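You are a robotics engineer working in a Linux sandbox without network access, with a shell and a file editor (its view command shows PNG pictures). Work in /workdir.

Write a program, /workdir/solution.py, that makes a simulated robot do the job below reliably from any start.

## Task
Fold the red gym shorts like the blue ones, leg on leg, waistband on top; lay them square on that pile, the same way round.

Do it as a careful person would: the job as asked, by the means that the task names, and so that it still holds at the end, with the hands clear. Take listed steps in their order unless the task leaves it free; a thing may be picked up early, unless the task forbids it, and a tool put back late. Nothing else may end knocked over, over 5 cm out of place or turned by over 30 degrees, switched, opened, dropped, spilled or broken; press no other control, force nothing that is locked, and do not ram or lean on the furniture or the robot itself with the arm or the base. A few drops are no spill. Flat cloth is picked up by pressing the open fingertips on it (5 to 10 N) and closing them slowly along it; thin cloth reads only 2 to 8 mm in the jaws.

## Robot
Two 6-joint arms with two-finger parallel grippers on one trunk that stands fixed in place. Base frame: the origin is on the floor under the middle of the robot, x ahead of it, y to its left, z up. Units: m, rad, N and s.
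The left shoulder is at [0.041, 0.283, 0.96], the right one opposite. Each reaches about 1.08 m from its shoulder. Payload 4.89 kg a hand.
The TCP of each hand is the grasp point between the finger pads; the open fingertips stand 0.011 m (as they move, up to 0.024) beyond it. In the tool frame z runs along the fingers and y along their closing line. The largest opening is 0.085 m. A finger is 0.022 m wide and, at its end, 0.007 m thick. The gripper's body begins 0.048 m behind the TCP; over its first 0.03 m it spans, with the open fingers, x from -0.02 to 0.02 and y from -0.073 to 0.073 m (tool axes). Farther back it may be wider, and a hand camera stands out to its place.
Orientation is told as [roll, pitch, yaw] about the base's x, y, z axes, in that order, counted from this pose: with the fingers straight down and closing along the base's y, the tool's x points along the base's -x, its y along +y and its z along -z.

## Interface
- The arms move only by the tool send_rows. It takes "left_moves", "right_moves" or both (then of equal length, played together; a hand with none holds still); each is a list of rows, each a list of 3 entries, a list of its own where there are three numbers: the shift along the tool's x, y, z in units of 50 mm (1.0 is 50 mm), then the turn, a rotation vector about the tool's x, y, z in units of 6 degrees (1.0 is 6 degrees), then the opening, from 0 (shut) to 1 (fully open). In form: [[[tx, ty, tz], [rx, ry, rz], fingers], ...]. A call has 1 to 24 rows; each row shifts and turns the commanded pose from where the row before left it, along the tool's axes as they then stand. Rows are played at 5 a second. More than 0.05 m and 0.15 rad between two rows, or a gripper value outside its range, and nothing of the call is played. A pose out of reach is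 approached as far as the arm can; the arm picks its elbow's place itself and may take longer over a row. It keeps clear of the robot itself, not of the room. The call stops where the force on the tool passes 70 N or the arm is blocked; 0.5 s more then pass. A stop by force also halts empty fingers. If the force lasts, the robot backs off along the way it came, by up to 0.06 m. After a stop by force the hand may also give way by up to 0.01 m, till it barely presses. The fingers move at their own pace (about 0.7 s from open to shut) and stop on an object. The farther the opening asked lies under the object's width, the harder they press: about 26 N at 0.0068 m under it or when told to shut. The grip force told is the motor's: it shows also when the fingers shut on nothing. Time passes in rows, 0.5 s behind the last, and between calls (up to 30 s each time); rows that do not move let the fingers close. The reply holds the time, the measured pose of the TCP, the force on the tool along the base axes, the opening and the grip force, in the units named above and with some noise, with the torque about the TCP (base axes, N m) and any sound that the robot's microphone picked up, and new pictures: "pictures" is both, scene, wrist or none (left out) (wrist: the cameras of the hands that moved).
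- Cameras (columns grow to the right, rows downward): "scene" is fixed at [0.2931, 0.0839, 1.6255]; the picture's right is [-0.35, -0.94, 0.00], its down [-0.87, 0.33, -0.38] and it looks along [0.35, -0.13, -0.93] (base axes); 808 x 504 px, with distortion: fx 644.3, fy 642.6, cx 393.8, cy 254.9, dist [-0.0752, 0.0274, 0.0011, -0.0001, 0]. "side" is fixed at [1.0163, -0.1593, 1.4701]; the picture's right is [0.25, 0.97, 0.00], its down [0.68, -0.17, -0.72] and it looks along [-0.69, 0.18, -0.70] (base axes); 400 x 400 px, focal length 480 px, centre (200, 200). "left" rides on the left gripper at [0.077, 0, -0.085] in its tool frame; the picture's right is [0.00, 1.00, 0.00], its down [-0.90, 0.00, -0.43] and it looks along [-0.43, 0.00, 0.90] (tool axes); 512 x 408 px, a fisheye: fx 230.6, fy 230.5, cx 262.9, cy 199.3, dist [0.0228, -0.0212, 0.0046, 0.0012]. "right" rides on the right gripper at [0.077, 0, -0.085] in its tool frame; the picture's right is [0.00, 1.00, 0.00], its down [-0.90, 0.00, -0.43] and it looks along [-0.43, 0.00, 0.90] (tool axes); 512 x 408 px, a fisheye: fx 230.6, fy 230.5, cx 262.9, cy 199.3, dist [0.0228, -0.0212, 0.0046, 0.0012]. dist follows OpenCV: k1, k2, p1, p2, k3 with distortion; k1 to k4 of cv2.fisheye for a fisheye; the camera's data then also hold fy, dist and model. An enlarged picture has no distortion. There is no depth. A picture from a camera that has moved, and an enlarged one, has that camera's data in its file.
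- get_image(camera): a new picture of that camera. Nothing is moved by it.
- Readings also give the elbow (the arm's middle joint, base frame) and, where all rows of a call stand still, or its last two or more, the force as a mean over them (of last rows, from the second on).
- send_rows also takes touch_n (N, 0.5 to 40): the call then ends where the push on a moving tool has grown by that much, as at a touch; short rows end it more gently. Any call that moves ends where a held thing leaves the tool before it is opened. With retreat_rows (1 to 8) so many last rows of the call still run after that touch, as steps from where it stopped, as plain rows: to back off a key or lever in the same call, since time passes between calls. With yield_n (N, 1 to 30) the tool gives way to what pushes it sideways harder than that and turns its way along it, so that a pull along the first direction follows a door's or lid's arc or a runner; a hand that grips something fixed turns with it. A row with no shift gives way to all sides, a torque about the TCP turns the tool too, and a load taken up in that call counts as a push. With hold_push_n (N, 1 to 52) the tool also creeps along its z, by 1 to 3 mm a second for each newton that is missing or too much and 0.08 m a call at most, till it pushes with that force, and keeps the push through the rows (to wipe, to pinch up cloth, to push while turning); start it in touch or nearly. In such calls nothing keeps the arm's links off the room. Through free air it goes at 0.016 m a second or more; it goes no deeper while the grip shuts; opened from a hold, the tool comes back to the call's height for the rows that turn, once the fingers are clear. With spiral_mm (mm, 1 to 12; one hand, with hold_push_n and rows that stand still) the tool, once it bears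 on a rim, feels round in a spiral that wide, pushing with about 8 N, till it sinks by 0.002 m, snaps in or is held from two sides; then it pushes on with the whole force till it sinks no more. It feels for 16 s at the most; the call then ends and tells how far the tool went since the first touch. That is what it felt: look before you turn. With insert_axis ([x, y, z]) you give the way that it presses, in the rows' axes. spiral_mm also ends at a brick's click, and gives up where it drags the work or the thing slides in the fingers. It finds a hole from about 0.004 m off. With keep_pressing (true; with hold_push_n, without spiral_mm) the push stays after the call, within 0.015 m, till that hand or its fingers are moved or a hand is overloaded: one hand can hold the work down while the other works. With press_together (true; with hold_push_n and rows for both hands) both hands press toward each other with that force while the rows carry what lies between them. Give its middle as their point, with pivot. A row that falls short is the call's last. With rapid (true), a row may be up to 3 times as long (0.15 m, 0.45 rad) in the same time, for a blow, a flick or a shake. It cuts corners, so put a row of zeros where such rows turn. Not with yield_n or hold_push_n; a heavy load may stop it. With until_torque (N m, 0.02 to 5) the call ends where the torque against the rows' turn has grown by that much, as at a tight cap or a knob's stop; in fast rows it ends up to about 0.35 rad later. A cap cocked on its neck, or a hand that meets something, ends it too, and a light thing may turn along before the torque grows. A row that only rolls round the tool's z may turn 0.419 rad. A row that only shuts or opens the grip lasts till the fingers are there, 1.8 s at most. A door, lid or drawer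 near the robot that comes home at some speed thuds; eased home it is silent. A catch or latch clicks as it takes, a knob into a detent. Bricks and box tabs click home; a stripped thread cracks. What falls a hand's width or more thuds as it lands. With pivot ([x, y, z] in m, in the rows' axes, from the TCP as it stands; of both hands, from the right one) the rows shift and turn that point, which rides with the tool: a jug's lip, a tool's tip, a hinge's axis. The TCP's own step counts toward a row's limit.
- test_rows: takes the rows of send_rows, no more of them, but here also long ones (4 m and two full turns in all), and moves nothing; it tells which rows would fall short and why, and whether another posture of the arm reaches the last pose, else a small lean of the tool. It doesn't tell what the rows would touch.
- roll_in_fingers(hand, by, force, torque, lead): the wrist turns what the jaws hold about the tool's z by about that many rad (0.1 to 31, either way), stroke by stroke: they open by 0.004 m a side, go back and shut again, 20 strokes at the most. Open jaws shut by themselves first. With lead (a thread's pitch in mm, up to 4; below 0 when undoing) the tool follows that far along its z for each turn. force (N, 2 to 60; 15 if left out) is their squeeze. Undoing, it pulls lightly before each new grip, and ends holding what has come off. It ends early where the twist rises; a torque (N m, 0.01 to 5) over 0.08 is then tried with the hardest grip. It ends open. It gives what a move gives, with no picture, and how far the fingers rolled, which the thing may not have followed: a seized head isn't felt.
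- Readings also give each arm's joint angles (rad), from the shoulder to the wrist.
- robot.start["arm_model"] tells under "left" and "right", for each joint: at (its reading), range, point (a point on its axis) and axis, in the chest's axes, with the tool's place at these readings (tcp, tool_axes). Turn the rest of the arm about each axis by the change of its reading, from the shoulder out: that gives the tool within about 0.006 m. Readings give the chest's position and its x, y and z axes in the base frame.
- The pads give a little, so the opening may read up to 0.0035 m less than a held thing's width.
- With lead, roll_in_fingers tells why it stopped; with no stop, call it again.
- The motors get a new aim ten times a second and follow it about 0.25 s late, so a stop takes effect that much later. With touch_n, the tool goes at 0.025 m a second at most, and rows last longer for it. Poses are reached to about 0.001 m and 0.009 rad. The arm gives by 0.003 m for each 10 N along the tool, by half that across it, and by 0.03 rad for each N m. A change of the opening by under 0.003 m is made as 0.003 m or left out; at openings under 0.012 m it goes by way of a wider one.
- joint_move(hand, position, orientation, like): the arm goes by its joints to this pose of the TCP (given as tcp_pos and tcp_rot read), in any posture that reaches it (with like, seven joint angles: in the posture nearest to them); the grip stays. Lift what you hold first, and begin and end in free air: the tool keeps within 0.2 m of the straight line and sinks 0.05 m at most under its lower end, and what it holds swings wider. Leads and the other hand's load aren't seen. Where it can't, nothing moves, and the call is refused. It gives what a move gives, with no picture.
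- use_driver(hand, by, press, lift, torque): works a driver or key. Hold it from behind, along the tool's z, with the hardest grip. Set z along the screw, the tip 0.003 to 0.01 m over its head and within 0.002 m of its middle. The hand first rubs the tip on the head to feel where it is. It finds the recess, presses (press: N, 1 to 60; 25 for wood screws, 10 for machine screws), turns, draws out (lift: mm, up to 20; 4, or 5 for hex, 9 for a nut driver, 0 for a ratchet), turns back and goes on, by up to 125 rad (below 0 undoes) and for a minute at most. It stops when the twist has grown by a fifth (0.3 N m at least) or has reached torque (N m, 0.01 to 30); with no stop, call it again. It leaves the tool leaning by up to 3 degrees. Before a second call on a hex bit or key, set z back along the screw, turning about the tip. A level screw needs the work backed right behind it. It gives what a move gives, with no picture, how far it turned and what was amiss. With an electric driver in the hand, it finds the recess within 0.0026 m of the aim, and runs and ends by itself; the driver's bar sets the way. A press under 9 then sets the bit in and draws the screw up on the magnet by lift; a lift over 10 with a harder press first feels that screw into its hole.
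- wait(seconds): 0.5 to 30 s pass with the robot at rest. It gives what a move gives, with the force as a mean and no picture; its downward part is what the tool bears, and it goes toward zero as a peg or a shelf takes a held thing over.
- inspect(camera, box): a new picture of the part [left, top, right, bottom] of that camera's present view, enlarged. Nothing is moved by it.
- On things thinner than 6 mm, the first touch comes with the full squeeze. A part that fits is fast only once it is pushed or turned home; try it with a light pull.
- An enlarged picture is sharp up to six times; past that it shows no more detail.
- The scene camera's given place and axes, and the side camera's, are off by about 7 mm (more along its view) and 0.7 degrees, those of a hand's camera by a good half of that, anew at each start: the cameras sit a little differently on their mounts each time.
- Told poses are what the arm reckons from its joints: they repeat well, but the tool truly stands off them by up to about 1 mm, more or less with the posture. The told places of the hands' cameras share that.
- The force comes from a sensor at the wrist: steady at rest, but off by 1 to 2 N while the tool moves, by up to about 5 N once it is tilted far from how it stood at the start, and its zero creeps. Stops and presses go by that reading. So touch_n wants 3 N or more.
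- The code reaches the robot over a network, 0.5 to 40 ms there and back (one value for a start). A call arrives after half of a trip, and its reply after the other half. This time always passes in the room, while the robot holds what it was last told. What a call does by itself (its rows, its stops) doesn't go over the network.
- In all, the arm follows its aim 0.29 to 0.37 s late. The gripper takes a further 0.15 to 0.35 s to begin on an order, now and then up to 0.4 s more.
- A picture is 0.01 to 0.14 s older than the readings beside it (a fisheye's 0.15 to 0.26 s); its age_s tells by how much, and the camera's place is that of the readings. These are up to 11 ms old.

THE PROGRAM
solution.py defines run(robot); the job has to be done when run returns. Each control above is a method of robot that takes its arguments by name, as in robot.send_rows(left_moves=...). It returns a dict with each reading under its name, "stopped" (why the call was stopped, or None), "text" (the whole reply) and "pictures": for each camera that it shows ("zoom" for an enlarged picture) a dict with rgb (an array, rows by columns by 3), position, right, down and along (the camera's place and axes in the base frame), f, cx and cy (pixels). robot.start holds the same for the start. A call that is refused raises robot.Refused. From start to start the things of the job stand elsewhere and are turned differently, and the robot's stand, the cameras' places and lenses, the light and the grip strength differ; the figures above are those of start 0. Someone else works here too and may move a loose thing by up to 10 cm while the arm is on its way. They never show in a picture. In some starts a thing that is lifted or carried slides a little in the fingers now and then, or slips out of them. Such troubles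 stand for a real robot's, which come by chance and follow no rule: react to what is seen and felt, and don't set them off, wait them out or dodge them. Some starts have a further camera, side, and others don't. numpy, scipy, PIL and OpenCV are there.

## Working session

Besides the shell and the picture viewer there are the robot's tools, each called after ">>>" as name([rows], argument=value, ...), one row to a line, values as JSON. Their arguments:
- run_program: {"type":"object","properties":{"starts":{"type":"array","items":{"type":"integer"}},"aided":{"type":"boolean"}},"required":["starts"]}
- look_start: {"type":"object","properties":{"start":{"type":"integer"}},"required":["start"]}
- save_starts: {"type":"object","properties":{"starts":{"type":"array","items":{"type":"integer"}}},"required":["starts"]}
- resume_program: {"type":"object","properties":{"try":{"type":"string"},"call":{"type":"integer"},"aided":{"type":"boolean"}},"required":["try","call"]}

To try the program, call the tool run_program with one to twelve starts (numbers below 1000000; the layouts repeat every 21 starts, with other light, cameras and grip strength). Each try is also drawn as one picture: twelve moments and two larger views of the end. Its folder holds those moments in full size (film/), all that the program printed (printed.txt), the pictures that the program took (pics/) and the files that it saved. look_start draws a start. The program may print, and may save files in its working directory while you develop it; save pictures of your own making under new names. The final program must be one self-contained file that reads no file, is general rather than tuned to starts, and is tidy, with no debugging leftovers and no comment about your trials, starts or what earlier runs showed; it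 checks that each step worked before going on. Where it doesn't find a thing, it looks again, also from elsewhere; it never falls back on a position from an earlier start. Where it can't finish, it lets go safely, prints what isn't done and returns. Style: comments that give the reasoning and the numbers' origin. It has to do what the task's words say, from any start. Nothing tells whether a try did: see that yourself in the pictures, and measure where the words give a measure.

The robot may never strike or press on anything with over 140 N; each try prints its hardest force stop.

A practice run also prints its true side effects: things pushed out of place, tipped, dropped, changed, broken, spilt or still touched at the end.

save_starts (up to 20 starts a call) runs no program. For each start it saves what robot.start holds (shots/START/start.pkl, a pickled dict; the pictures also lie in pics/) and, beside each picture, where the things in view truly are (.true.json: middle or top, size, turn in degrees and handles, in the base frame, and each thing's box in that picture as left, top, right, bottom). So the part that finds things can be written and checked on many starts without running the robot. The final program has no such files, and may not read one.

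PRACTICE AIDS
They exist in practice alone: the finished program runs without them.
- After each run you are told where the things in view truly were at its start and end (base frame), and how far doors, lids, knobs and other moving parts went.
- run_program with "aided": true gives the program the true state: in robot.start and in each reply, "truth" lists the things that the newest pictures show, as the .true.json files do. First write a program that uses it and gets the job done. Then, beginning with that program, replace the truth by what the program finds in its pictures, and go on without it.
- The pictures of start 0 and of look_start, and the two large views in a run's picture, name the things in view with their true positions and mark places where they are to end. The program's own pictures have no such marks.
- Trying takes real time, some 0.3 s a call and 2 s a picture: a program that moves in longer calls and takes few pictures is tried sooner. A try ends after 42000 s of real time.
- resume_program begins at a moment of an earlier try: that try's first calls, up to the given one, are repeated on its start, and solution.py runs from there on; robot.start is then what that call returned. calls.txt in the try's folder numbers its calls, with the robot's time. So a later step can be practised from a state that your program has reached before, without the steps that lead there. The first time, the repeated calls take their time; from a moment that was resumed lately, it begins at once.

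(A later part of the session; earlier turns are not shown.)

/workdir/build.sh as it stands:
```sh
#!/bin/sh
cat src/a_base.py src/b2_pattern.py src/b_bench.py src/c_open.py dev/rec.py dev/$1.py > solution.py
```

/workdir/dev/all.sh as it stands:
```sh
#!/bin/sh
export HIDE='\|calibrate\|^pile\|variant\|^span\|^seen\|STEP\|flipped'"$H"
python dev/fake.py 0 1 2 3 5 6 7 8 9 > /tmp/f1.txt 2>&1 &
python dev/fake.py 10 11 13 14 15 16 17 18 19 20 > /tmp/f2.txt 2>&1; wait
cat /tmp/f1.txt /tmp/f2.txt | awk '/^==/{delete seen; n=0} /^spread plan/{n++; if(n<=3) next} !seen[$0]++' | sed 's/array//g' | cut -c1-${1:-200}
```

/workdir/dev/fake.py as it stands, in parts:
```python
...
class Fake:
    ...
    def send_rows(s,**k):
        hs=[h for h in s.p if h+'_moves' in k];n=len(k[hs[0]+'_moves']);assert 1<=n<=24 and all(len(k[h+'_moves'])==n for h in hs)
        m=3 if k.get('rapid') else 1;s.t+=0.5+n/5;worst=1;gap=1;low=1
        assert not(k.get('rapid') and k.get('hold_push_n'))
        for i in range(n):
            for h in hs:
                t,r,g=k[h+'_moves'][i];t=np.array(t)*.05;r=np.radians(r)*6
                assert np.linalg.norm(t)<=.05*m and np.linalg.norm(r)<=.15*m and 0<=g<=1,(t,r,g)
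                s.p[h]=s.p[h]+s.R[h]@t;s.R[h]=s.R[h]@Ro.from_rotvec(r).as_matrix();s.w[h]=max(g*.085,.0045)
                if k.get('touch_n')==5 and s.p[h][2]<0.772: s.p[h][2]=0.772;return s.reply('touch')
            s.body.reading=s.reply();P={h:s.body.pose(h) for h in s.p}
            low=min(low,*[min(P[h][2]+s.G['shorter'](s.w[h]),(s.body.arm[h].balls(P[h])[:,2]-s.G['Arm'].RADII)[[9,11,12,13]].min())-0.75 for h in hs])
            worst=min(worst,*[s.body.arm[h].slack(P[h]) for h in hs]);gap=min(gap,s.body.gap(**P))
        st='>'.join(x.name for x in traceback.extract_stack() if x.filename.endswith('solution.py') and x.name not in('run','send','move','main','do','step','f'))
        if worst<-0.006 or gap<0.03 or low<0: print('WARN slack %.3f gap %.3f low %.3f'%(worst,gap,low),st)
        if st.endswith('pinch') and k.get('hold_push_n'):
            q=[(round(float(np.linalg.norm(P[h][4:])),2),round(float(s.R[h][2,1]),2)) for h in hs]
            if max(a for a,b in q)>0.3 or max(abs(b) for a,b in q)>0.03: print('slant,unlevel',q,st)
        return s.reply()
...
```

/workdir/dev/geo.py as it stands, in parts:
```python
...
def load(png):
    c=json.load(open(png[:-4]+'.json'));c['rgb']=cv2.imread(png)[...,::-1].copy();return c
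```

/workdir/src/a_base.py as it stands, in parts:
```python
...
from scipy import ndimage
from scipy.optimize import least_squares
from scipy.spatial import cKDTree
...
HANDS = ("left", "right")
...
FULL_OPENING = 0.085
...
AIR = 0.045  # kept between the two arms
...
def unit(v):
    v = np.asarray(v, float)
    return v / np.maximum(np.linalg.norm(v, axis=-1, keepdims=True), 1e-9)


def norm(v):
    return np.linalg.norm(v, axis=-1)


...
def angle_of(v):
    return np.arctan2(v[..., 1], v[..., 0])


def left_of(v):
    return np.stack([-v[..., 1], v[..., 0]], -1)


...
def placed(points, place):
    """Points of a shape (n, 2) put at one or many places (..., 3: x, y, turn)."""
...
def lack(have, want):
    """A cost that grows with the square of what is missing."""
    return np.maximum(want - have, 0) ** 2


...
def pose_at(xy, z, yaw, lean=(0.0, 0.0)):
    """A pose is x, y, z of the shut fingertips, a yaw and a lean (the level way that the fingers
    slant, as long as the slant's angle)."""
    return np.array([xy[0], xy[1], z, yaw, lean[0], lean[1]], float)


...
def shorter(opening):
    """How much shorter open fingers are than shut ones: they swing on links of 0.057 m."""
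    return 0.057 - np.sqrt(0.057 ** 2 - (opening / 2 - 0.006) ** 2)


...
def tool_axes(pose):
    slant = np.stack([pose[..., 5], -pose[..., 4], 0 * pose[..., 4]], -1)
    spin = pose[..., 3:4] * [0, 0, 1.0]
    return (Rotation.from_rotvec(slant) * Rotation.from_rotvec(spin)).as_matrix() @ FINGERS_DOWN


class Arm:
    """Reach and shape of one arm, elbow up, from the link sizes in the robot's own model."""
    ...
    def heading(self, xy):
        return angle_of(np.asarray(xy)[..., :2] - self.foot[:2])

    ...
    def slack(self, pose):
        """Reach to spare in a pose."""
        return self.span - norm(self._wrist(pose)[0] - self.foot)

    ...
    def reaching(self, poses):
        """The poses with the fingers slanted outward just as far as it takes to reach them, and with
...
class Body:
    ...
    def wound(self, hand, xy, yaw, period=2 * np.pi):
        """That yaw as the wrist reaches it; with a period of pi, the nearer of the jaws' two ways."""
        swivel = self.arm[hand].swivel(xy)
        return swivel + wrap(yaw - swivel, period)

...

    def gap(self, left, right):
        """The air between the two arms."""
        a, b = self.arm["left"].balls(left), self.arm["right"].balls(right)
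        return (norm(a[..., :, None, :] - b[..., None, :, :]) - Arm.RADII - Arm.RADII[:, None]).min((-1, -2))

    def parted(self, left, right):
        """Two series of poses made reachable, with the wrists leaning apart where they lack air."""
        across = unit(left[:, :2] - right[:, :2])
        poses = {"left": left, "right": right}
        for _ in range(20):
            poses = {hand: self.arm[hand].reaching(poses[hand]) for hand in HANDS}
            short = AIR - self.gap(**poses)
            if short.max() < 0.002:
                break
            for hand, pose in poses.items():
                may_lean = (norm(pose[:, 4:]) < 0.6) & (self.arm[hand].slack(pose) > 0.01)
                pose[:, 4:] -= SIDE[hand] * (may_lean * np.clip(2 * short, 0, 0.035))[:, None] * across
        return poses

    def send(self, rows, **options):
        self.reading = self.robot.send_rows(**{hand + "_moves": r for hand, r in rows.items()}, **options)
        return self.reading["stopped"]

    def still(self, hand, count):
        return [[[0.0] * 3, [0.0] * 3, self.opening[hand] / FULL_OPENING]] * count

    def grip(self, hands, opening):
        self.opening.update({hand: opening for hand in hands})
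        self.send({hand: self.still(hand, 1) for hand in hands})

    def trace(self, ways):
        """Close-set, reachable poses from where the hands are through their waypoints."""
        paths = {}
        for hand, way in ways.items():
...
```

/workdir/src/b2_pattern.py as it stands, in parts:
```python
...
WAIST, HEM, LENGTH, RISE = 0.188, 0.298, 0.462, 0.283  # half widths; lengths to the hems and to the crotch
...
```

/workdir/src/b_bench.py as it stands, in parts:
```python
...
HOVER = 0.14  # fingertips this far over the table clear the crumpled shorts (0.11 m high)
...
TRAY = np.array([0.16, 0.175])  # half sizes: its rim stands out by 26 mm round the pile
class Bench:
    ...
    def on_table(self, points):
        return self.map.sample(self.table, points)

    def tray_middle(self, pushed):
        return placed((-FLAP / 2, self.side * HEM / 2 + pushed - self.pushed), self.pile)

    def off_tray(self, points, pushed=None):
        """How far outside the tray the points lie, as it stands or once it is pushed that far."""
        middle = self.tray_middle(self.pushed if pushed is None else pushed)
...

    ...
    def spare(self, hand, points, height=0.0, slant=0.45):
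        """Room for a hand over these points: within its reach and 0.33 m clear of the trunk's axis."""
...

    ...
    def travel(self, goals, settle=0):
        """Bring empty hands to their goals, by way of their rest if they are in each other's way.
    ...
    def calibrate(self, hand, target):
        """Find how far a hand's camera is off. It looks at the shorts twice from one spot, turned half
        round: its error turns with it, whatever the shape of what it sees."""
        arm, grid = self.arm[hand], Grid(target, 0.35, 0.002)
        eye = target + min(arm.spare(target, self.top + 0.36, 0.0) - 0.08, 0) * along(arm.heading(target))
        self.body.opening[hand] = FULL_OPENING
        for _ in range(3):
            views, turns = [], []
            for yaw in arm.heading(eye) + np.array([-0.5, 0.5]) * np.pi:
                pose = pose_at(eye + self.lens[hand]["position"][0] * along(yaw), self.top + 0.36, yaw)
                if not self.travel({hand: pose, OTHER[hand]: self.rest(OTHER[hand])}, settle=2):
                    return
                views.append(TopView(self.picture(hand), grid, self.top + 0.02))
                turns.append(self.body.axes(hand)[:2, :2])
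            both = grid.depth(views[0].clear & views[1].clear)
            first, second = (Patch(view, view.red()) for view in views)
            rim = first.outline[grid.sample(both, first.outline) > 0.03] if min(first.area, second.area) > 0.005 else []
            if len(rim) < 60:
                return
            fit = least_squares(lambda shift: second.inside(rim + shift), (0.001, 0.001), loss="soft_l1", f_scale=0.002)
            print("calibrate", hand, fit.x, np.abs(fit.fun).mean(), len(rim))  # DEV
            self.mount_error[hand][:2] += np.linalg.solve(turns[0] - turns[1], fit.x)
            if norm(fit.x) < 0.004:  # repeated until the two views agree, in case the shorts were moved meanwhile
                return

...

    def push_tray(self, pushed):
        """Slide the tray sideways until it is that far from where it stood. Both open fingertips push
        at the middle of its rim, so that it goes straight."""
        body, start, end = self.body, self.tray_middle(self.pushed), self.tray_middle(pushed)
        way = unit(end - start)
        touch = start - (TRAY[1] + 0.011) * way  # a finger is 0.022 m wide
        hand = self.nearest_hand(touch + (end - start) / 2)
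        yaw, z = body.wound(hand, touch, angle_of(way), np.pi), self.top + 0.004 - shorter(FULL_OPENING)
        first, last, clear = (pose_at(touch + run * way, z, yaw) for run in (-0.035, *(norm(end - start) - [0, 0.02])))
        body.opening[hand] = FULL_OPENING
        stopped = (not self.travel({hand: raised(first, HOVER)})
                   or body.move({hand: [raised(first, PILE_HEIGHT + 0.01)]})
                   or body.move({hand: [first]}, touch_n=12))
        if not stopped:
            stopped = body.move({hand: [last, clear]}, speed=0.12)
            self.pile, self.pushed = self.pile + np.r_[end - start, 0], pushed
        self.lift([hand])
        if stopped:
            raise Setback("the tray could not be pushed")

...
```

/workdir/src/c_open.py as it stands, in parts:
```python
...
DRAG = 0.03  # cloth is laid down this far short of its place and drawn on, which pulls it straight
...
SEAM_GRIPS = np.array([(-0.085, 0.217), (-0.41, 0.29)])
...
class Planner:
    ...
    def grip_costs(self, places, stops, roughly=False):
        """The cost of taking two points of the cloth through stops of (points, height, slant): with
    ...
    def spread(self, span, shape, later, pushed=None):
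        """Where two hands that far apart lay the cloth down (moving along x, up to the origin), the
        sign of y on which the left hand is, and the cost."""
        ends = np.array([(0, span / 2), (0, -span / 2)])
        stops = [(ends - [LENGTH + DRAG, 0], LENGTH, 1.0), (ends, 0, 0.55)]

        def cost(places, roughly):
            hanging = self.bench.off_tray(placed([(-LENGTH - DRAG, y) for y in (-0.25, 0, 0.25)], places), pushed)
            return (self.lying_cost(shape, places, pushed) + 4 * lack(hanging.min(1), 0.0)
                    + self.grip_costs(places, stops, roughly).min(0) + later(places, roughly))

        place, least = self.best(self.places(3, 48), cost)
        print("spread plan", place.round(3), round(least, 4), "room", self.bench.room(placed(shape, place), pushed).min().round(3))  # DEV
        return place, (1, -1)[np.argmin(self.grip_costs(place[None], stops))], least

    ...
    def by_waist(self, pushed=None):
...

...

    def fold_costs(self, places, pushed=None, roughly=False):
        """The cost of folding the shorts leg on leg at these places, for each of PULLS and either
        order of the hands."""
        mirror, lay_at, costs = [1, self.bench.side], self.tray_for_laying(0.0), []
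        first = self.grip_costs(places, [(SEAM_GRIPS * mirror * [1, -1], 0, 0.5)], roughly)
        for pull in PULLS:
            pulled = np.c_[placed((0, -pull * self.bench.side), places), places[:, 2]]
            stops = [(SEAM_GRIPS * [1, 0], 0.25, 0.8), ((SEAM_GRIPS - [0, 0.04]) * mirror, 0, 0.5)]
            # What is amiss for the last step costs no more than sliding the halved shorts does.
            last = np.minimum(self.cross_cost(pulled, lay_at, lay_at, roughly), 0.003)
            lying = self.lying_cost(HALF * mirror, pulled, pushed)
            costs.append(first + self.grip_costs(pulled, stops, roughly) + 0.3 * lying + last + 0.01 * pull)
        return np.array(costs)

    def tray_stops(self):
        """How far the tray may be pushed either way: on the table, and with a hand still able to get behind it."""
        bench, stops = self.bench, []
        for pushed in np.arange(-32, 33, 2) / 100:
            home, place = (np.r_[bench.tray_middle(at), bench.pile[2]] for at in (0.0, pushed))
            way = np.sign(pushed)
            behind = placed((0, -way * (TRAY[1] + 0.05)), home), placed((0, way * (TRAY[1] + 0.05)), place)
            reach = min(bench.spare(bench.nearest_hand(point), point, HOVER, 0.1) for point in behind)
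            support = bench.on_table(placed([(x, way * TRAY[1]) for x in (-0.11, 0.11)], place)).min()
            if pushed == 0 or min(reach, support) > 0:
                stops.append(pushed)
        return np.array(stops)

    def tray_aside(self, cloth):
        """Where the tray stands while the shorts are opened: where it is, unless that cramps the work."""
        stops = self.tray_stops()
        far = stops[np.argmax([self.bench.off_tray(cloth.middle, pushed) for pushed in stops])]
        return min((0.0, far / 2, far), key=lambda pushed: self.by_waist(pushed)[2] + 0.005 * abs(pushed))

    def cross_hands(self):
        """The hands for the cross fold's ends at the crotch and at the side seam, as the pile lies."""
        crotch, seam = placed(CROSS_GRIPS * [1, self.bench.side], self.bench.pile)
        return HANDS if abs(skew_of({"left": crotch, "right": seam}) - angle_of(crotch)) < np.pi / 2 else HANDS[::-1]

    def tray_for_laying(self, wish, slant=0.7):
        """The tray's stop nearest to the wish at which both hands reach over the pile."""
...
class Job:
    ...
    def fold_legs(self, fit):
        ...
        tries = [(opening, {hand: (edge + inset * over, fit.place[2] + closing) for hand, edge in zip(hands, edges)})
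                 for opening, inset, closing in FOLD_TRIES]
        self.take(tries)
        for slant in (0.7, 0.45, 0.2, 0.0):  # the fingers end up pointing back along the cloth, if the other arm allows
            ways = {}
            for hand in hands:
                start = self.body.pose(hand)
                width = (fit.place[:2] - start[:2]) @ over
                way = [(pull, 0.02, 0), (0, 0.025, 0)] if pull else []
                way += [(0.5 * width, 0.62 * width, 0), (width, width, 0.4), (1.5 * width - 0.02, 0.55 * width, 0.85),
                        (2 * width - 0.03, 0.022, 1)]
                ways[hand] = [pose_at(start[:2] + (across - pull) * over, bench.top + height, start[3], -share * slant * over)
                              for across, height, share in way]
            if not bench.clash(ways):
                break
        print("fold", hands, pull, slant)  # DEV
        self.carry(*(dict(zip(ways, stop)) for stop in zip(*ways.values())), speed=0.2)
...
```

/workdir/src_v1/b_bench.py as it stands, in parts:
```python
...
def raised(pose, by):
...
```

```bash
cd /workdir && python - <<'E'
p='src/a_base.py';s=open(p).read()
a=s.index("    def gap(self, left, right):");b=s.index("    def send(self, rows")
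s=s[:a]+'''    def gap(self, left, right):
        """The air between the two arms."""
        return self._gaps(self.arm["left"].balls(left), self.arm["right"].balls(right)).min((-1, -2))

    @staticmethod
    def _gaps(a, b):
        return norm(a[..., :, None, :] - b[..., None, :, :]) - Arm.RADII - Arm.RADII[:, None]

    def parted(self, left, right):
        """Two series of poses with the hands slanted as little and as smoothly as gives them reach
        and air, and keeps their knuckles and cameras higher than their fingertips."""
        arms = [self.arm[hand] for hand in HANDS]
        poses = np.array([arm.reaching(path) for arm, path in zip(arms, (left, right))])
        nudges = 1e-5 * np.eye(5, 4, -1).reshape(5, 2, 1, 2)

        def cost(flat):
            more = flat.reshape(2, -1, 2)
            tried = (poses + np.pad(more + nudges, [(0, 0)] * 3 + [(4, 0)])).swapaxes(0, 1).reshape(2, -1, 6)
            balls = [arm.balls(path) for arm, path in zip(arms, tried)]
            amiss = lack(self._gaps(*balls), AIR).sum((1, 2))
            for arm, path, ball in zip(arms, tried, balls):
                amiss += 5 * lack(arm.slack(path), 0) + lack(ball[:, -3:, 2] - path[:, 2:3], 0.02).sum(1)
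            each = 2000 * amiss.reshape(5, -1) + ((more + nudges) ** 2).sum((1, 3))
            steps = np.diff(more, axis=1, prepend=more[:, :1], append=more[:, -1:])
            slope = ((each[1:] - each[0]) / 1e-5).reshape(2, 2, -1).swapaxes(1, 2) - 20 * np.diff(steps, axis=1)
            return each[0].sum() + 10 * (steps ** 2).sum(), slope.ravel()

        if self.gap(*poses).min() < AIR:
            more = minimize(cost, np.zeros(poses[..., 4:].size), jac=True, method="L-BFGS-B", options={"maxiter": 60}).x
            poses[..., 4:] += more.reshape(2, -1, 2)
        return {hand: arm.reaching(path) for hand, arm, path in zip(HANDS, arms, poses)}

'''+s[b:]
s=s.replace("from scipy.optimize import least_squares","from scipy.optimize import least_squares, minimize")
open(p,'w').write(s)
p='src/c_open.py';s=open(p).read()
s=s.replace("stops = [(ends - [LENGTH + DRAG, 0], LENGTH, 1.0), (ends, 0, 0.55)]","stops = [(ends - [LENGTH + DRAG, 0], LENGTH, 1.0), (ends - [0.15, 0], 0.12, 0.7), (ends, 0, 0.55)]")
open(p,'w').write(s)
E
./build.sh e6
export HIDE='\|calibrate\|^pile\|variant\|^span\|^seen\|STEP\|flipped'; (python dev/fake.py 7 18 3 | head -70 > /tmp/f1.txt & python dev/fake.py 19 14 2| head -70 > /tmp/f2.txt; wait; cat /tmp/f1.txt /tmp/f2.txt)
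```

```text
== 7 25.5
spread plan [ 0.702 -0.2    4.974] 0.0043 room 0.025
spread plan [ 0.702 -0.2    4.974] 0.0043 room 0.025
spread plan [ 0.702 -0.2    4.974] 0.0043 room 0.025
spread plan [ 0.438 -0.056  3.403] 0.0042 room 0.019
spread plan [ 0.438 -0.056  3.403] 0.0042 room 0.019
spread plan [ 0.702 -0.2    4.974] 0.0043 room 0.025
fold ('right', 'left') 0.08 0.7
lay plans [(None, 0.0011, 0.0), (array([ 0.77, -0.18,  4.97]), 0.0059, 0.0)]
WARN slack -0.096 gap 0.147 low 0.293 lay_on_pile>hang>carry
WARN slack -0.094 gap 0.127 low 0.049 lay_on_pile>lay>carry
RES final edges [-0.001 -0.002] [ 0.001 -0.001] size [0.267 0.298] [ 0.     0.    -0.001] [0.999 0.001 0.004]
#90 t=172.6 w=26 tid
== 18 25.7
spread plan [0.486 0.016 3.272] 0.0366 room -0.013
spread plan [0.534 0.184 3.011] 0.0076 room 0.043
spread plan [0.534 0.184 3.011] 0.0076 room 0.043
push -0.16 cloth off tray 0.289
spread plan [0.99  0.136 0.   ] 0.0 room 0.064
spread plan [0.99  0.136 0.   ] 0.0 room 0.064
spread plan [0.534 0.184 3.011] 0.0076 room 0.043
slant,unlevel [(0.7, -0.0), (0.0, 0.0)] fold_legs>take>pinch
fold ('right', 'left') 0.16 0.0
CLASH ['do', 'step', 'fold_legs', 'carry'] [[ 0.9  -0.14  0.76 -1.4   0.12 -0.69]
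 [ 0.9  -0.14  0.77 -1.4   0.22 -0.4 ]
 [ 0.9  -0.18  0.77 -1.4   0.35 -0.33]
 [ 0.89 -0.27  0.77 -1.4   0.53 -0.64]
 [ 0.89 -0.25  0.83 -1.4   0.48 -0.49]
 [ 0.9  -0.17  0.92 -1.4   0.4  -0.33]
 [ 0.91 -0.08  0.98 -1.4   0.35 -0.25]
 [ 0.92 -0.    1.   -1.4   0.3  -0.17]
 [ 0.93  0.07  0.93 -1.4   0.18 -0.08]
 [ 0.94  0.14  0.85 -1.4   0.07 -0.02]
 [ 0.95  0.22  0.77 -1.4  -0.   -0.  ]] [[ 0.59 -0.03  0.76  1.44  0.    0.  ]
 [ 0.59 -0.03  0.76  1.44  0.01  0.  ]
 [ 0.59 -0.06  0.77  1.44  0.06  0.02]
 [ 0.57 -0.16  0.77  1.44  0.14  0.12]
 [ 0.58 -0.15  0.82  1.44  0.08  0.06]
 [ 0.58 -0.09  0.88  1.44  0.06  0.02]
 [ 0.59 -0.03  0.92  1.44  0.05  0.02]
 [ 0.6   0.03  0.94  1.44  0.03  0.01]
 [ 0.61  0.08  0.88  1.44  0.    0.  ]
 [ 0.61  0.13  0.83  1.44  0.    0.  ]
 [ 0.62  0.19  0.77  1.44 -0.   -0.  ]] [0.102 0.064 0.045 0.044 0.048 0.045 0.045 0.046 0.067 0.079 0.069]
Going back a step: the arms are in each other's way.
spread plan [0.99  0.136 0.   ] 0.0 room 0.064
FAILED the shorts would not come out neatly folded
push 0.0 cloth off tray -0.017
#132 t=244.2 w=26 ti
== 3 25.0
spread plan [ 0.51  -0.08   3.272] 0.0647 room -0.031
spread plan [0.534 0.04  3.142] 0.0096 room 0.026
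spread plan [0.534 0.04  3.142] 0.0096 room 0.026
push -0.16 cloth off tray 0.329
spread plan [1.038 0.064 0.   ] 0.0013 room 0.048
spread plan [1.038 0.064 0.   ] 0.0013 room 0.048
spread plan [0.534 0.04  3.142] 0.0096 room 0.026
fold ('left', 'right') 0.24 0.7
lay plans [(None, 0.0018, 0.0), (array([ 0.56, -0.2 ,  3.14]), 0.0058, 0.0), (None, 0.0018, -0.06), (array([ 0.56, -0.2 ,  3.14]), 0.0058, -0.06)]
push 0.0 cloth off tray 0.127
RES final edges [-0.001 -0.001] [ 0.001 -0.002] size [0.267 0.298] [-0.     0.    -0.001] [0.994 0.001 0.004]
#109 t=205.4 w=25 ti
== 19 23.2
spread plan [0.894 0.064 0.654] 0.0054 room 0.04
spread plan [0.894 0.064 0.654] 0.0054 room 0.04
spread plan [0.894 0.064 0.654] 0.0054 room 0.04
spread plan [0.918 0.016 0.524] 0.0049 room 0.031
spread plan [0.918 0.016 0.524] 0.0049 room 0.031
spread plan [0.894 0.064 0.654] 0.0054 room 0.04
fold ('left', 'right') 0.08 0.7
lay plans [(None, 0.185, 0.0), (array([0.61, 0.18, 1.44]), 0.0074, 0.0)]
RES final edges [-0.002 -0.001] [ 0.002 -0.001] size [0.269 0.298] [-0.     0.001 -0.002] [0.996 0.001 0.004]
#94 t=179.3 w=23 tid
== 14 20.5
spread plan [ 0.894 -0.2    0.131] 0.0126 room 0.001
spread plan [ 0.894 -0.2    0.131] 0.0126 room 0.001
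spread plan [ 0.894 -0.2    0.131] 0.0126 room 0.001
slant,unlevel [(0.45, -0.0)] shake_out>trail>take>pinch
spread plan [ 0.438 -0.296  3.403] 0.0024 room 0.036
spread plan [ 0.438 -0.296  3.403] 0.0024 room 0.036
spread plan [ 0.894 -0.2    0.131] 0.0126 room 0.001
fold ('left', 'right') 0.16 0.7
lay plans [(None, 0.0, 0.0), (array([ 0.87, -0.03,  0.13]), 0.0052, 0.0)]
WARN slack -0.193 gap 0.082 low 0.030 lay_on_pile>hang>carry
WARN slack -0.262 gap 0.113 low 0.297 lay_on_pile>hang>carry
WARN slack -0.252 gap 0.115 low 0.004 lay_on_pile>lay>carry
WARN slack -0.083 gap 0.152 low 0.015 lay_on_pile>lay>let_go>grip
WARN slack -0.080 gap 0.152 low 0.034 lay_on_pile>lay>let_go>lift
WARN slack -0.035 gap 0.183 low 0.106 lay_on_pile>look>find>view>travel
RES final edges [-0.002 -0.002] [ 0.001 -0.001] size [0.268 0.299] [ 0.    -0.    -0.004] [0.997 0.001 0.003]
#90 t=175.2 w=20 tid
== 2 20.2
spread plan [0.726 0.568 1.963] 0.0354 room 0.007
spread plan [0.702 0.568 1.963] 0.0233 room 0.007
spread plan [0.702 0.568 1.963] 0.0233 room 0.007
push -0.09 cloth off tray 0.324
spread plan [0.966 0.4   0.   ] 0.0124 room 0.014
spread plan [0.966 0.4   0.   ] 0.0124 room 0.014
spread plan [0.702 0.568 1.963] 0.0233 room 0.007
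fold ('left', 'right') 0.24 0.7
lay plans [(None, 0.3412, 0.26), (array([0.58, 0.06, 3.14]), 0.0348, 0.26), (None, 0.3004, 0.28), (array([0.61, 0.06, 3.14]), 0.0425, 0.28)]
push 0.26 cloth off tray 0.012
RES final edges [-0.001 -0.001] [0.002 0.   ] size [0.268 0.299] [-0.     0.    -0.001] [0.994 0.001 0.004]
push 0.0 cloth off tray -0.065
#118 t=222.9 w=20 ti
```

```bash
cd /workdir && python - <<'E'
import json,glob
print([t for t in json.load(open(glob.glob('shots/0/pics/*scene*.true.json')[0]))])
p='src/c_open.py';s=open(p).read()
s=s.replace("""        first = self.grip_costs(places, [(SEAM_GRIPS * mirror * [1, -1], 0, 0.5)], roughly)
""","""        seam = SEAM_GRIPS * mirror * [1, -1]
        first = self.grip_costs(places, [(seam, 0, 0.45)], roughly)
""")
s=s.replace("stops = [(SEAM_GRIPS * [1, 0], 0.25, 0.8),","stops = [(seam, 0, 0.65), (seam * [1, 0], 0.25, 0.8),")
s=s.replace("[(pull, 0.02, 0), (0, 0.025, 0)]","[(pull, 0.02, 0), (0, 0.035, 0)]")
s=s.replace("point, HOVER, 0.1) for point in behind)","point, slant=0.2) for point in behind)")
open(p,'w').write(s)
p='src/b_bench.py';s=open(p).read()
a=s.index("        yaw, z = body.wound(hand, touch");b=s.index("        body.opening[hand] = FULL_OPENING\n        stopped = (not")
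s=s[:a]+'''        rim, arm = left_of(way), self.arm[hand]
        short = -self.spare(hand, touch - 0.035 * way, slant=0.0)
        touch += np.clip(short, 0, 0.02) * np.sign(rim @ (arm.foot[:2] - touch)) * rim
        yaw, z = body.wound(hand, touch, angle_of(way), np.pi), self.top + 0.004 - shorter(FULL_OPENING)
        poses = arm.reaching([pose_at(touch + run * way, z, yaw) for run in (-0.035, *(norm(end - start) - [0, 0.02]))])
        first, last, clear = (raised(pose, 0.046 * abs(tool_axes(pose)[2, 1])) for pose in poses)
'''+s[b:]
open(p,'w').write(s)
E
./build.sh e6; time dev/all.sh 160 | grep -v '^spread plan\|^RES\|^lay plans'
```

```text
['time_s', 'things']
== 0 23.7
slant,unlevel [(0.6, 0.0), (0.0, -0.0)] spread_by_tail>spread_by_corners>take>pinch
fold ('left', 'right') 0.16 0.7
WARN slack -0.009 gap 0.081 low 0.029 lay_on_pile>hang>carry
WARN slack -0.009 gap 0.138 low 0.281 lay_on_pile>hang>carry
WARN slack -0.038 gap 0.102 low 0.004 lay_on_pile>lay>carry
WARN slack -0.038 gap 0.102 low 0.004 lay_on_pile>lay>let_go>grip
WARN slack -0.035 gap 0.100 low 0.024 lay_on_pile>lay>let_go>lift
#89 t=169.3 w=24 tid
== 1 33.1
push -0.32 cloth off tray 0.579
slant,unlevel [(0.65, 0.0)] shake_out>trail>take>pinch
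fold ('left', 'right') 0.16 0.7
push 0.0 cloth off tray -0.004
#109 t=200.9 w=33 ti
== 2 21.0
push -0.12 cloth off tray 0.354
slant,unlevel [(0.4, 0.0), (0.35, 0.0)] spread_by_tail>spread_by_corners>take>pinch
fold ('left', 'right') 0.24 0.7
push 0.24 cloth off tray 0.009
slant,unlevel [(0.0, 0.0), (0.4, 0.0)] lay_on_pile>take>pinch
push 0.0 cloth off tray -0.083
#118 t=223.9 w=21 ti
== 3 28.4
push -0.16 cloth off tray 0.329
fold ('left', 'right') 0.24 0.7
push 0.0 cloth off tray 0.127
#109 t=205.4 w=28 ti
== 5 32.7
push -0.32 cloth off tray 0.609
slant,unlevel [(0.35, 0.0)] shake_out>trail>take>pinch
fold ('left', 'right') 0.0 0.7
push 0.0 cloth off tray -0.005
#106 t=199.6 w=33 ti
== 6 27.4
push -0.16 cloth off tray 0.398
fold ('left', 'right') 0.24 0.7
push 0.06 cloth off tray 0.162
push 0.0 cloth off tray -0.096
#116 t=215.0 w=27 ti
== 7 28.7
push -0.06 cloth off tray 0.29
fold ('right', 'left') 0.0 0.7
push 0.2 cloth off tray 0.075
push 0.0 cloth off tray -0.096
#117 t=211.3 w=29 ti
== 8 27.5
push -0.16 cloth off tray 0.295
fold ('left', 'right') 0.24 0.7
push 0.0 cloth off tray 0.134
#109 t=200.6 w=27 ti
== 9 21.8
fold ('left', 'right') 0.16 0.7
push 0.26 cloth off tray 0.031
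push 0.0 cloth off tray -0.064
#110 t=210.4 w=22 ti
== 10 27.1
push -0.16 cloth off tray 0.426
fold ('left', 'right') 0.24 0.7
push 0.04 cloth off tray 0.164
push 0.0 cloth off tray -0.095
#115 t=210.7 w=27 ti
== 11 29.1
push -0.16 cloth off tray 0.381
fold ('left', 'right') 0.24 0.7
push 0.0 cloth off tray 0.161
#110 t=200.5 w=29 ti
== 13 25.9
push -0.16 cloth off tray 0.381
fold ('right', 'left') 0.0 0.7
push 0.0 cloth off tray 0.057
#114 t=215.0 w=26 ti
== 14 24.4
slant,unlevel [(0.45, -0.0)] shake_out>trail>take>pinch
fold ('left', 'right') 0.16 0.7
push 0.32 cloth off tray 0.058
WARN slack -0.048 gap 0.135 low 0.295 lay_on_pile>hang>carry
WARN slack -0.047 gap 0.093 low 0.049 lay_on_pile>lay>carry
push 0.0 cloth off tray -0.004
#112 t=214.6 w=24 ti
== 15 30.4
push -0.16 cloth off tray 0.488
fold ('left', 'right') 0.24 0.7
push 0.0 cloth off tray 0.169
#111 t=208.0 w=30 ti
== 16 25.3
push -0.16 cloth off tray 0.457
fold ('right', 'left') 0.16 0.7
push 0.04 cloth off tray 0.07
push 0.0 cloth off tray -0.096
#116 t=215.2 w=25 ti
== 17 33.3
push -0.32 cloth off tray 0.642
fold ('left', 'right') 0.24 0.7
push 0.0 cloth off tray -0.004
#109 t=202.7 w=33 ti
== 18 27.5
push -0.16 cloth off tray 0.289
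fold ('left', 'right') 0.24 0.7
push 0.0 cloth off tray 0.156
#109 t=199.8 w=27 ti
== 19 24.8
fold ('left', 'right') 0.08 0.7
#94 t=179.1 w=25 tid
== 20 29.2
push -0.32 cloth off tray 0.523
fold ('left', 'right') 0.16 0.7
push 0.0 cloth off tray -0.003
#109 t=201.9 w=29 ti
real	4m37.812s
user	8m21.728s
sys	0m15.376s
```

```bash
cd /workdir && python - <<'E'
import json,glob
for t in json.load(open(glob.glob('shots/0/pics/*scene*.true.json')[0]))['things']: print(t)
p='src/b_bench.py';s=open(p).read()
a=s.index("    def push_tray(self, pushed):");b=s.index("        body.opening[hand] = FULL_OPENING\n        stopped = (not")
s=s[:a]+'''    def push_poses(self, start, end):
        """The hand and its poses (before the rim, at the end, drawn back) that slide the tray's middle
        from start to end. Both open fingertips push near the middle of the rim, so that it goes straight."""
        way, rim = unit(end - start), unit(left_of(end - start))
        points = start + (np.r_[-0.035, norm(end - start) - [0, 0.02]] - TRAY[1] - 0.011)[:, None] * way  # half a finger
        hand = max(HANDS, key=lambda hand: self.spare(hand, points).min())
        short = -self.spare(hand, points, slant=0.0).min()
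        points += np.clip(short, 0, 0.02) * np.sign(rim @ (self.arm[hand].foot[:2] - start)) * rim
        yaw, z = self.body.wound(hand, points[0], angle_of(way), np.pi), self.top + 0.004 - shorter(FULL_OPENING)
        poses = self.arm[hand].reaching([pose_at(point, z, yaw) for point in points])
        return hand, np.array([raised(pose, np.abs(tool_axes(pose)[2, :2]) @ (0.011, 0.046)) for pose in poses])

    def can_push(self, start, end):
        """Whether the hand stays upright enough for both fingertips to meet the rim."""
        poses = self.push_poses(start, end)[1]
        return norm(poses[:, 4:]).max() < 0.4 and np.abs(tool_axes(poses)[:, 2, 1]).max() < 0.15

    def push_tray(self, pushed):
        """Slide the tray sideways until it is that far from where it stood."""
        body, start, end = self.body, self.tray_middle(self.pushed), self.tray_middle(pushed)
        hand, (first, last, clear) = self.push_poses(start, end)
'''+s[b:]
open(p,'w').write(s)
p='src/c_open.py';s=open(p).read()
a=s.index("        bench, stops = self.bench, []");b=s.index("    def cross_hands(")
s=s[:a]+'''        bench, stops = self.bench, [0.0]
        for pushed in np.outer(np.arange(2, 50, 2) / 100, (1, -1)).ravel():
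            home, there = bench.tray_middle(0.0), bench.tray_middle(pushed)
            corners = placed([(x, np.sign(pushed) * TRAY[1]) for x in (-0.11, 0.11)], np.r_[there, bench.pile[2]])
            if bench.on_table(corners).min() > 0 and bench.can_push(home, there) and bench.can_push(there, home):
                stops.append(pushed)
        return np.array(stops)

    def tray_aside(self, cloth):
        """Where the tray stands while the shorts are opened: where it is, unless that cramps the work."""
        stops = self.tray_stops[np.abs(self.tray_stops) < 0.33]
        far = stops[np.argmax([self.bench.off_tray(cloth.middle, pushed) for pushed in stops])]
        return min({0.0, far / 2, far}, key=lambda pushed: self.by_waist(pushed)[2] + 0.002 * (pushed != 0) + 0.005 * abs(pushed))

'''+s[b:]
s=s.replace("    def tray_stops(self):","    @cached_property\n    def tray_stops(self):").replace("self.tray_stops()","self.tray_stops")
open(p,'w').write(s)
p='src/a_base.py';s=open(p).read()
s="from functools import cached_property\n\n"+s
open(p,'w').write(s)
E
./build.sh e6
export HIDE='\|calibrate\|^pile\|variant\|^span\|^seen\|STEP\|flipped'; (python dev/fake.py 0 7 | head -70 > /tmp/f1.txt & python dev/fake.py 14 19| head -70 > /tmp/f2.txt; wait; cat /tmp/f1.txt /tmp/f2.txt)
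```

```text
{'name': 'red gym shorts', 'centre': [0.638, 0.086, 0.782], 'corners': [[0.653, -0.037, 0.787], [0.765, 0.133, 0.752], [0.607, 0.215, 0.758], [0.518, 0.043, 0.755]], 'top_z': 0.863, 'own_corners': [[0.657, 0.047, 0.751], [0.751, 0.127, 0.751], [0.691, 0.214, 0.756], [0.572, 0.159, 0.752]], 'lies_open': 0.18, 'neck': [0.683, 0.153, 0.751], 'box': [206, 199, 387, 346]}
== 0 14.2
spread plan [0.51  0.136 2.618] 0.0116 room 0.013
spread plan [ 0.918 -0.104  5.76 ] 0.0115 room 0.023
spread plan [ 0.918 -0.104  5.76 ] 0.0115 room 0.023
slant,unlevel [(0.6, 0.0), (0.0, -0.0)] spread_by_tail>spread_by_corners>take>pinch
spread plan [0.51  0.136 2.618] 0.0116 room 0.013
fold ('left', 'right') 0.16 0.7
lay plans [(None, 0.0002, 0.0), (array([0.44, 0.04, 2.49]), 0.0053, 0.0)]
WARN slack -0.009 gap 0.081 low 0.029 lay_on_pile>hang>carry
WARN slack -0.009 gap 0.138 low 0.281 lay_on_pile>hang>carry
WARN slack -0.038 gap 0.102 low 0.004 lay_on_pile>lay>carry
WARN slack -0.038 gap 0.102 low 0.004 lay_on_pile>lay>let_go>grip
WARN slack -0.035 gap 0.100 low 0.024 lay_on_pile>lay>let_go>lift
RES final edges [-0.001 -0.001] [0.002 0.001] size [0.268 0.3  ] [-0.     0.002 -0.005] [0.996 0.001 0.003]
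#89 t=169.3 w=14 tid
== 7 28.3
spread plan [ 0.702 -0.2    4.974] 0.0045 room 0.025
spread plan [ 0.702 -0.224  4.974] 0.0031 room 0.049
spread plan [ 0.678 -0.224  4.843] 0.0024 room 0.047
spread plan [ 0.438 -0.056  3.403] 0.0042 room 0.019
spread plan [ 0.438 -0.056  3.403] 0.0042 room 0.019
spread plan [ 0.702 -0.2    4.974] 0.0045 room 0.025
fold ('right', 'left') 0.0 0.7
lay plans [(None, 0.0008, 0.2), (array([ 0.68, -0.25,  4.84]), 0.0056, 0.2)]
push 0.2 cloth off tray 0.047
RES final edges [-0.001 -0.001] [ 0.001 -0.001] size [0.267 0.299] [ 0.001 -0.    -0.001] [0.997 0.001 0.003]
push 0.0 cloth off tray -0.096
#106 t=195.9 w=28 ti
== 14 23.9
spread plan [ 0.894 -0.2    0.131] 0.0156 room 0.001
spread plan [ 0.894 -0.176  0.262] 0.0129 room 0.022
spread plan [ 0.894 -0.176  0.262] 0.0076 room 0.022
push -0.04 cloth off tray 0.157
slant,unlevel [(0.45, -0.0)] shake_out>trail>take>pinch
spread plan [ 0.438 -0.296  3.403] 0.0019 room 0.036
spread plan [ 0.438 -0.296  3.403] 0.0019 room 0.036
spread plan [ 0.894 -0.176  0.262] 0.0076 room 0.022
fold ('left', 'right') 0.16 0.7
lay plans [(None, 0.3224, 0.48), (array([ 0.46, -0.01,  1.31]), 0.009, 0.48)]
push 0.48 cloth off tray 0.058
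RES final edges [-0.002 -0.002] [ 0.001 -0.   ] size [0.267 0.299] [-0.001  0.001  0.004] [0.997 0.001 0.003]
push 0.0 cloth off tray 0.156
#125 t=230.8 w=24 ti
== 19 16.6
spread plan [0.918 0.04  0.654] 0.0067 room 0.044
spread plan [0.918 0.016 0.524] 0.0049 room 0.031
spread plan [0.918 0.016 0.524] 0.0049 room 0.031
spread plan [0.918 0.04  0.654] 0.0067 room 0.044
fold ('left', 'right') 0.08 0.7
lay plans [(None, 0.1662, 0.0), (array([0.58, 0.16, 1.57]), 0.0076, 0.0)]
RES final edges [-0.002 -0.001] [ 0.002 -0.   ] size [0.269 0.299] [ 0.     0.001 -0.001] [0.998 0.001 0.003]
#94 t=179.1 w=17 tid
```

```bash
cd /workdir && python - <<'E'
import json,glob,cv2,numpy as np
seen=set()
for f in glob.glob('shots/[38]/pics/*.true.json'):
  for t in json.load(open(f))['things']:
    if t['name'] not in seen: seen.add(t['name']);print(t)
import os
print(os.listdir('shots/3/pics'))
ims=[]
for f in ['shots/1/pics/000_scene.png','shots/5/pics/000_scene.png']:
    ims.append(cv2.imread(f))
cv2.imwrite('pics/a.png',np.hstack([cv2.resize(i,(808,504)) for i in ims]))
E
```

```text
{'name': 'red gym shorts', 'centre': [0.744, -0.1, 0.782], 'corners': [[0.815, -0.201, 0.787], [0.833, 0.001, 0.752], [0.655, -0.002, 0.758], [0.659, -0.196, 0.755]], 'top_z': 0.863, 'own_corners': [[0.779, -0.126, 0.751], [0.824, -0.01, 0.751], [0.729, 0.037, 0.756], [0.651, -0.067, 0.752]], 'lies_open': 0.19, 'neck': [0.751, -0.02, 0.751], 'box': [204, 260, 328, 359]}
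{'name': 'folded blue shorts', 'centre': [0.726, 0.395, 0.778], 'size': [0.317, 0.278, 0.016], 'yaw': 82.0, 'tilt': 0, 'foot_top_z': [0.77, 0.786], 'box': [298, 148, 400, 240]}
{'name': 'linen tray', 'centre': [0.723, 0.392, 0.756], 'size': [0.35, 0.32, 0.012], 'yaw': 81.0, 'tilt': 0, 'foot_top_z': [0.75, 0.762], 'box': [286, 130, 400, 258]}
['000_scene.png', '000_left.json', '000_left.png', '000_side.true.json', '000_scene.json', '000_scene.true.json', '000_right.true.json', '000_right.png', '000_left.true.json', '000_side.json', '000_right.json', '000_side.png']
```

View /workdir/pics/a.png

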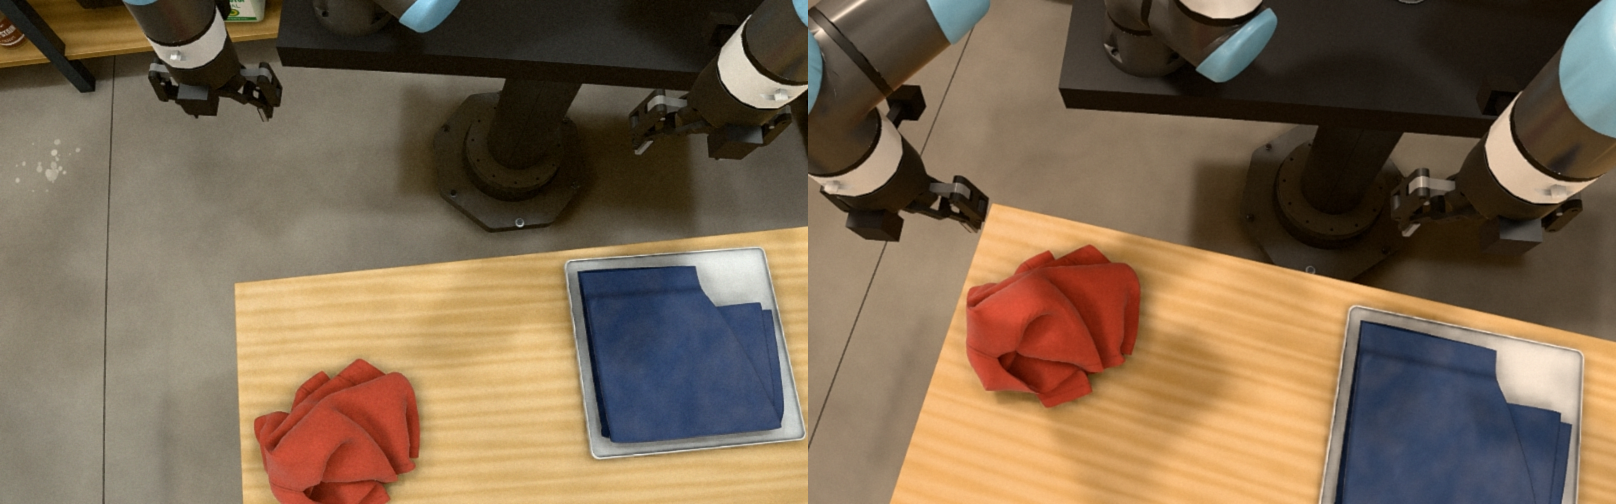

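```bash
cd /workdir && python - <<'E'
p='src/b_bench.py';s=open(p).read()
a=s.index("    def push_poses(self");b=s.index("        stopped = (not self.travel({hand: raised(first, HOVER)})")
s=s[:a]+'''    def push_plan(self, start, end):
        """The hand, its opening and its poses (before the rim, at the end, drawn back) that slide the
        tray's middle from start to end. Both open fingertips push, so that it goes straight; where the
        hand has to tilt so that one would miss the 12 mm rim, they are shut and the camera is turned up."""
        way, rim = unit(end - start), unit(left_of(end - start))
        points = start + (np.r_[-0.035, norm(end - start) - [0, 0.02]] - TRAY[1] - 0.011)[:, None] * way  # half a finger
        hand = max(HANDS, key=lambda hand: self.spare(hand, points).min())
        arm, short = self.arm[hand], -self.spare(hand, points, slant=0.0).min()
        nearer = np.clip(short, 0, 0.02) * np.sign(rim @ (arm.foot[:2] - start)) * rim
        yaw = self.body.wound(hand, points[0], angle_of(way), np.pi)
        poses = arm.reaching([pose_at(point + nearer, self.top + 0.004 - shorter(FULL_OPENING), yaw) for point in points])
        if np.abs(tool_axes(poses)[:, 2, 1]).max() < 0.05 and norm(poses[:, 4:]).max() < 0.25:
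            return hand, FULL_OPENING, poses
        yaw = self.body.wound(hand, points[0], arm.heading(points[0]) + np.pi)
        return hand, 0.0, arm.reaching([pose_at(point, self.top + 0.009, yaw) for point in points])

    def can_push(self, start, end):
        """Pushed at one point, the tray swerves more and more, so that will do only for a short way."""
        _, opening, poses = self.push_plan(start, end)
        return opening > 0 or (norm(end - start) < 0.11 and norm(poses[:, 4:]).max() < 0.8)

    def push_tray(self, pushed):
        """Slide the tray sideways until it is that far from where it stood."""
        body, start, end = self.body, self.tray_middle(self.pushed), self.tray_middle(pushed)
        hand, opening, (first, last, clear) = self.push_plan(start, end)
        body.opening[hand] = opening
'''+s[b:]
open(p,'w').write(s)
p='src/c_open.py';s=open(p).read()
s=s.replace('''        stops = self.tray_stops[np.abs(self.tray_stops) < 0.33]
        far = stops[np.argmax([self.bench.off_tray(cloth.middle, pushed) for pushed in stops])]
''','''        bench, later = self.bench, self.bench.tray_middle(self.tray_for_laying(0.0) + 0.001)
        stops = [at for at in self.tray_stops if at == 0 or (abs(at) < 0.33 and bench.can_push(bench.tray_middle(at), later))]
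        far = max(stops, key=lambda pushed: bench.off_tray(cloth.middle, pushed))
''')
open(p,'w').write(s)
p='dev/fake.py';s=open(p).read()
s=s.replace("s.w[h]=max(g*.085,.0045)","s.w[h]=g*.085 if g>0 else (.0045 if k.get('hold_push_n') or s.w[h]==.0045 else 0)")
open(p,'w').write(s)
E
./build.sh e6
export HIDE='\|calibrate\|^pile\|variant\|^span\|^seen\|STEP\|flipped'; (python dev/fake.py 0 7 6| head -70 > /tmp/f1.txt & python dev/fake.py 14 19 2| head -70 > /tmp/f2.txt; wait; cat /tmp/f1.txt /tmp/f2.txt)
```

```text
== 0 15.5
spread plan [0.51  0.136 2.618] 0.0116 room 0.013
spread plan [ 0.918 -0.104  5.76 ] 0.0115 room 0.023
spread plan [ 0.918 -0.104  5.76 ] 0.0115 room 0.023
slant,unlevel [(0.6, 0.0), (0.0, -0.0)] spread_by_tail>spread_by_corners>take>pinch
spread plan [0.51  0.136 2.618] 0.0116 room 0.013
fold ('left', 'right') 0.16 0.7
lay plans [(None, 0.0002, 0.06), (array([0.44, 0.04, 2.49]), 0.0053, 0.06), (None, 0.0002, 0.08), (array([0.44, 0.04, 2.49]), 0.0053, 0.08)]
push 0.08 cloth off tray 0.109
RES final edges [-0.002 -0.001] [0.001 0.001] size [0.267 0.3  ] [ 0.001  0.    -0.001] [0.994 0.001 0.003]
push 0.0 cloth off tray -0.096
#104 t=191.7 w=16 ti
== 7 28.7
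spread plan [ 0.702 -0.2    4.974] 0.0045 room 0.025
spread plan [ 0.702 -0.224  4.974] 0.0036 room 0.042
spread plan [ 0.702 -0.224  4.974] 0.0044 room 0.032
spread plan [ 0.438 -0.056  3.403] 0.0042 room 0.019
spread plan [ 0.438 -0.056  3.403] 0.0042 room 0.019
spread plan [ 0.702 -0.2    4.974] 0.0045 room 0.025
fold ('right', 'left') 0.0 0.7
lay plans [(None, 0.0008, 0.2), (array([ 0.68, -0.25,  4.84]), 0.0056, 0.2)]
push 0.2 cloth off tray 0.047
RES final edges [-0.001 -0.001] [ 0.001 -0.001] size [0.267 0.299] [ 0.001 -0.    -0.003] [0.997 0.001 0.003]
push 0.0 cloth off tray -0.095
#106 t=195.9 w=29 ti
== 6 28.0
spread plan [ 0.534 -0.032  3.272] 0.0254 room 0.003
spread plan [0.558 0.04  3.142] 0.0133 room 0.034
spread plan [0.558 0.04  3.142] 0.0133 room 0.034
push -0.16 cloth off tray 0.398
spread plan [1.014 0.088 0.   ] 0.0 room 0.07
spread plan [1.014 0.088 0.   ] 0.0 room 0.07
spread plan [0.558 0.04  3.142] 0.0133 room 0.034
fold ('left', 'right') 0.24 0.7
lay plans [(None, 0.0012, 0.02), (array([ 0.58, -0.18,  3.14]), 0.0057, 0.02), (None, 0.0012, 0.06), (array([ 0.58, -0.18,  3.14]), 0.0057, 0.06)]
push 0.06 cloth off tray 0.162
RES final edges [-0.002 -0.003] [ 0.002 -0.001] size [0.269 0.299] [ 0.001 -0.     0.002] [0.997 0.001 0.003]
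push 0.0 cloth off tray -0.096
#116 t=214.2 w=28 ti
== 14 14.3
spread plan [ 0.894 -0.2    0.131] 0.0128 room 0.001
slant,unlevel [(0.45, -0.0)] shake_out>trail>take>pinch
spread plan [ 0.438 -0.296  3.403] 0.0024 room 0.036
spread plan [ 0.438 -0.296  3.403] 0.0024 room 0.036
spread plan [ 0.894 -0.2    0.131] 0.0128 room 0.001
fold ('left', 'right') 0.16 0.7
lay plans [(None, 0.0002, 0.1), (array([ 0.87, -0.03,  0.13]), 0.0052, 0.1)]
push 0.1 cloth off tray 0.061
WARN slack -0.131 gap 0.082 low 0.030 lay_on_pile>hang>carry
WARN slack -0.194 gap 0.124 low 0.297 lay_on_pile>hang>carry
WARN slack -0.182 gap 0.126 low 0.017 lay_on_pile>lay>carry
RES final edges [-0.002 -0.002] [ 0.002 -0.   ] size [0.268 0.299] [-0.    -0.    -0.001] [0.997 0.001 0.003]
push 0.0 cloth off tray -0.096
#106 t=198.7 w=14 ti
== 19 17.4
spread plan [0.918 0.04  0.654] 0.0067 room 0.044
spread plan [0.918 0.016 0.524] 0.0049 room 0.031
spread plan [0.918 0.016 0.524] 0.0049 room 0.031
spread plan [0.918 0.04  0.654] 0.0067 room 0.044
fold ('left', 'right') 0.08 0.7
lay plans [(None, 0.1662, 0.0), (array([0.58, 0.16, 1.57]), 0.0076, 0.0)]
RES final edges [-0.002 -0.001] [ 0.002 -0.   ] size [0.269 0.299] [ 0.     0.001 -0.001] [0.998 0.001 0.003]
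#94 t=179.1 w=17 tid
== 2 22.3
spread plan [0.726 0.568 1.963] 0.0384 room 0.007
spread plan [0.702 0.568 1.963] 0.037 room 0.007
spread plan [0.702 0.568 1.963] 0.037 room 0.007
spread plan [0.942 0.352 0.   ] 0.0334 room -0.024
spread plan [0.942 0.352 0.   ] 0.0334 room -0.024
spread plan [0.726 0.568 1.963] 0.0384 room 0.007
WARN slack -0.013 gap 0.115 low 0.454 spread_by_waist>spread>carry
fold ('left', 'right') 0.24 0.7
lay plans [(None, 0.3043, 0.24), (array([0.61, 0.04, 3.27]), 0.0326, 0.24), (None, 0.2525, 0.28), (array([0.61, 0.06, 3.14]), 0.0424, 0.28)]
push 0.24 cloth off tray 0.009
slant,unlevel [(0.0, -0.0), (0.35, -0.0)] lay_on_pile>take>pinch
RES final edges [-0.001 -0.001] [ 0.002 -0.002] size [0.268 0.298] [-0.     0.    -0.001] [0.999 0.001 0.003]
push 0.0 cloth off tray -0.083
#108 t=207.2 w=22 ti
```

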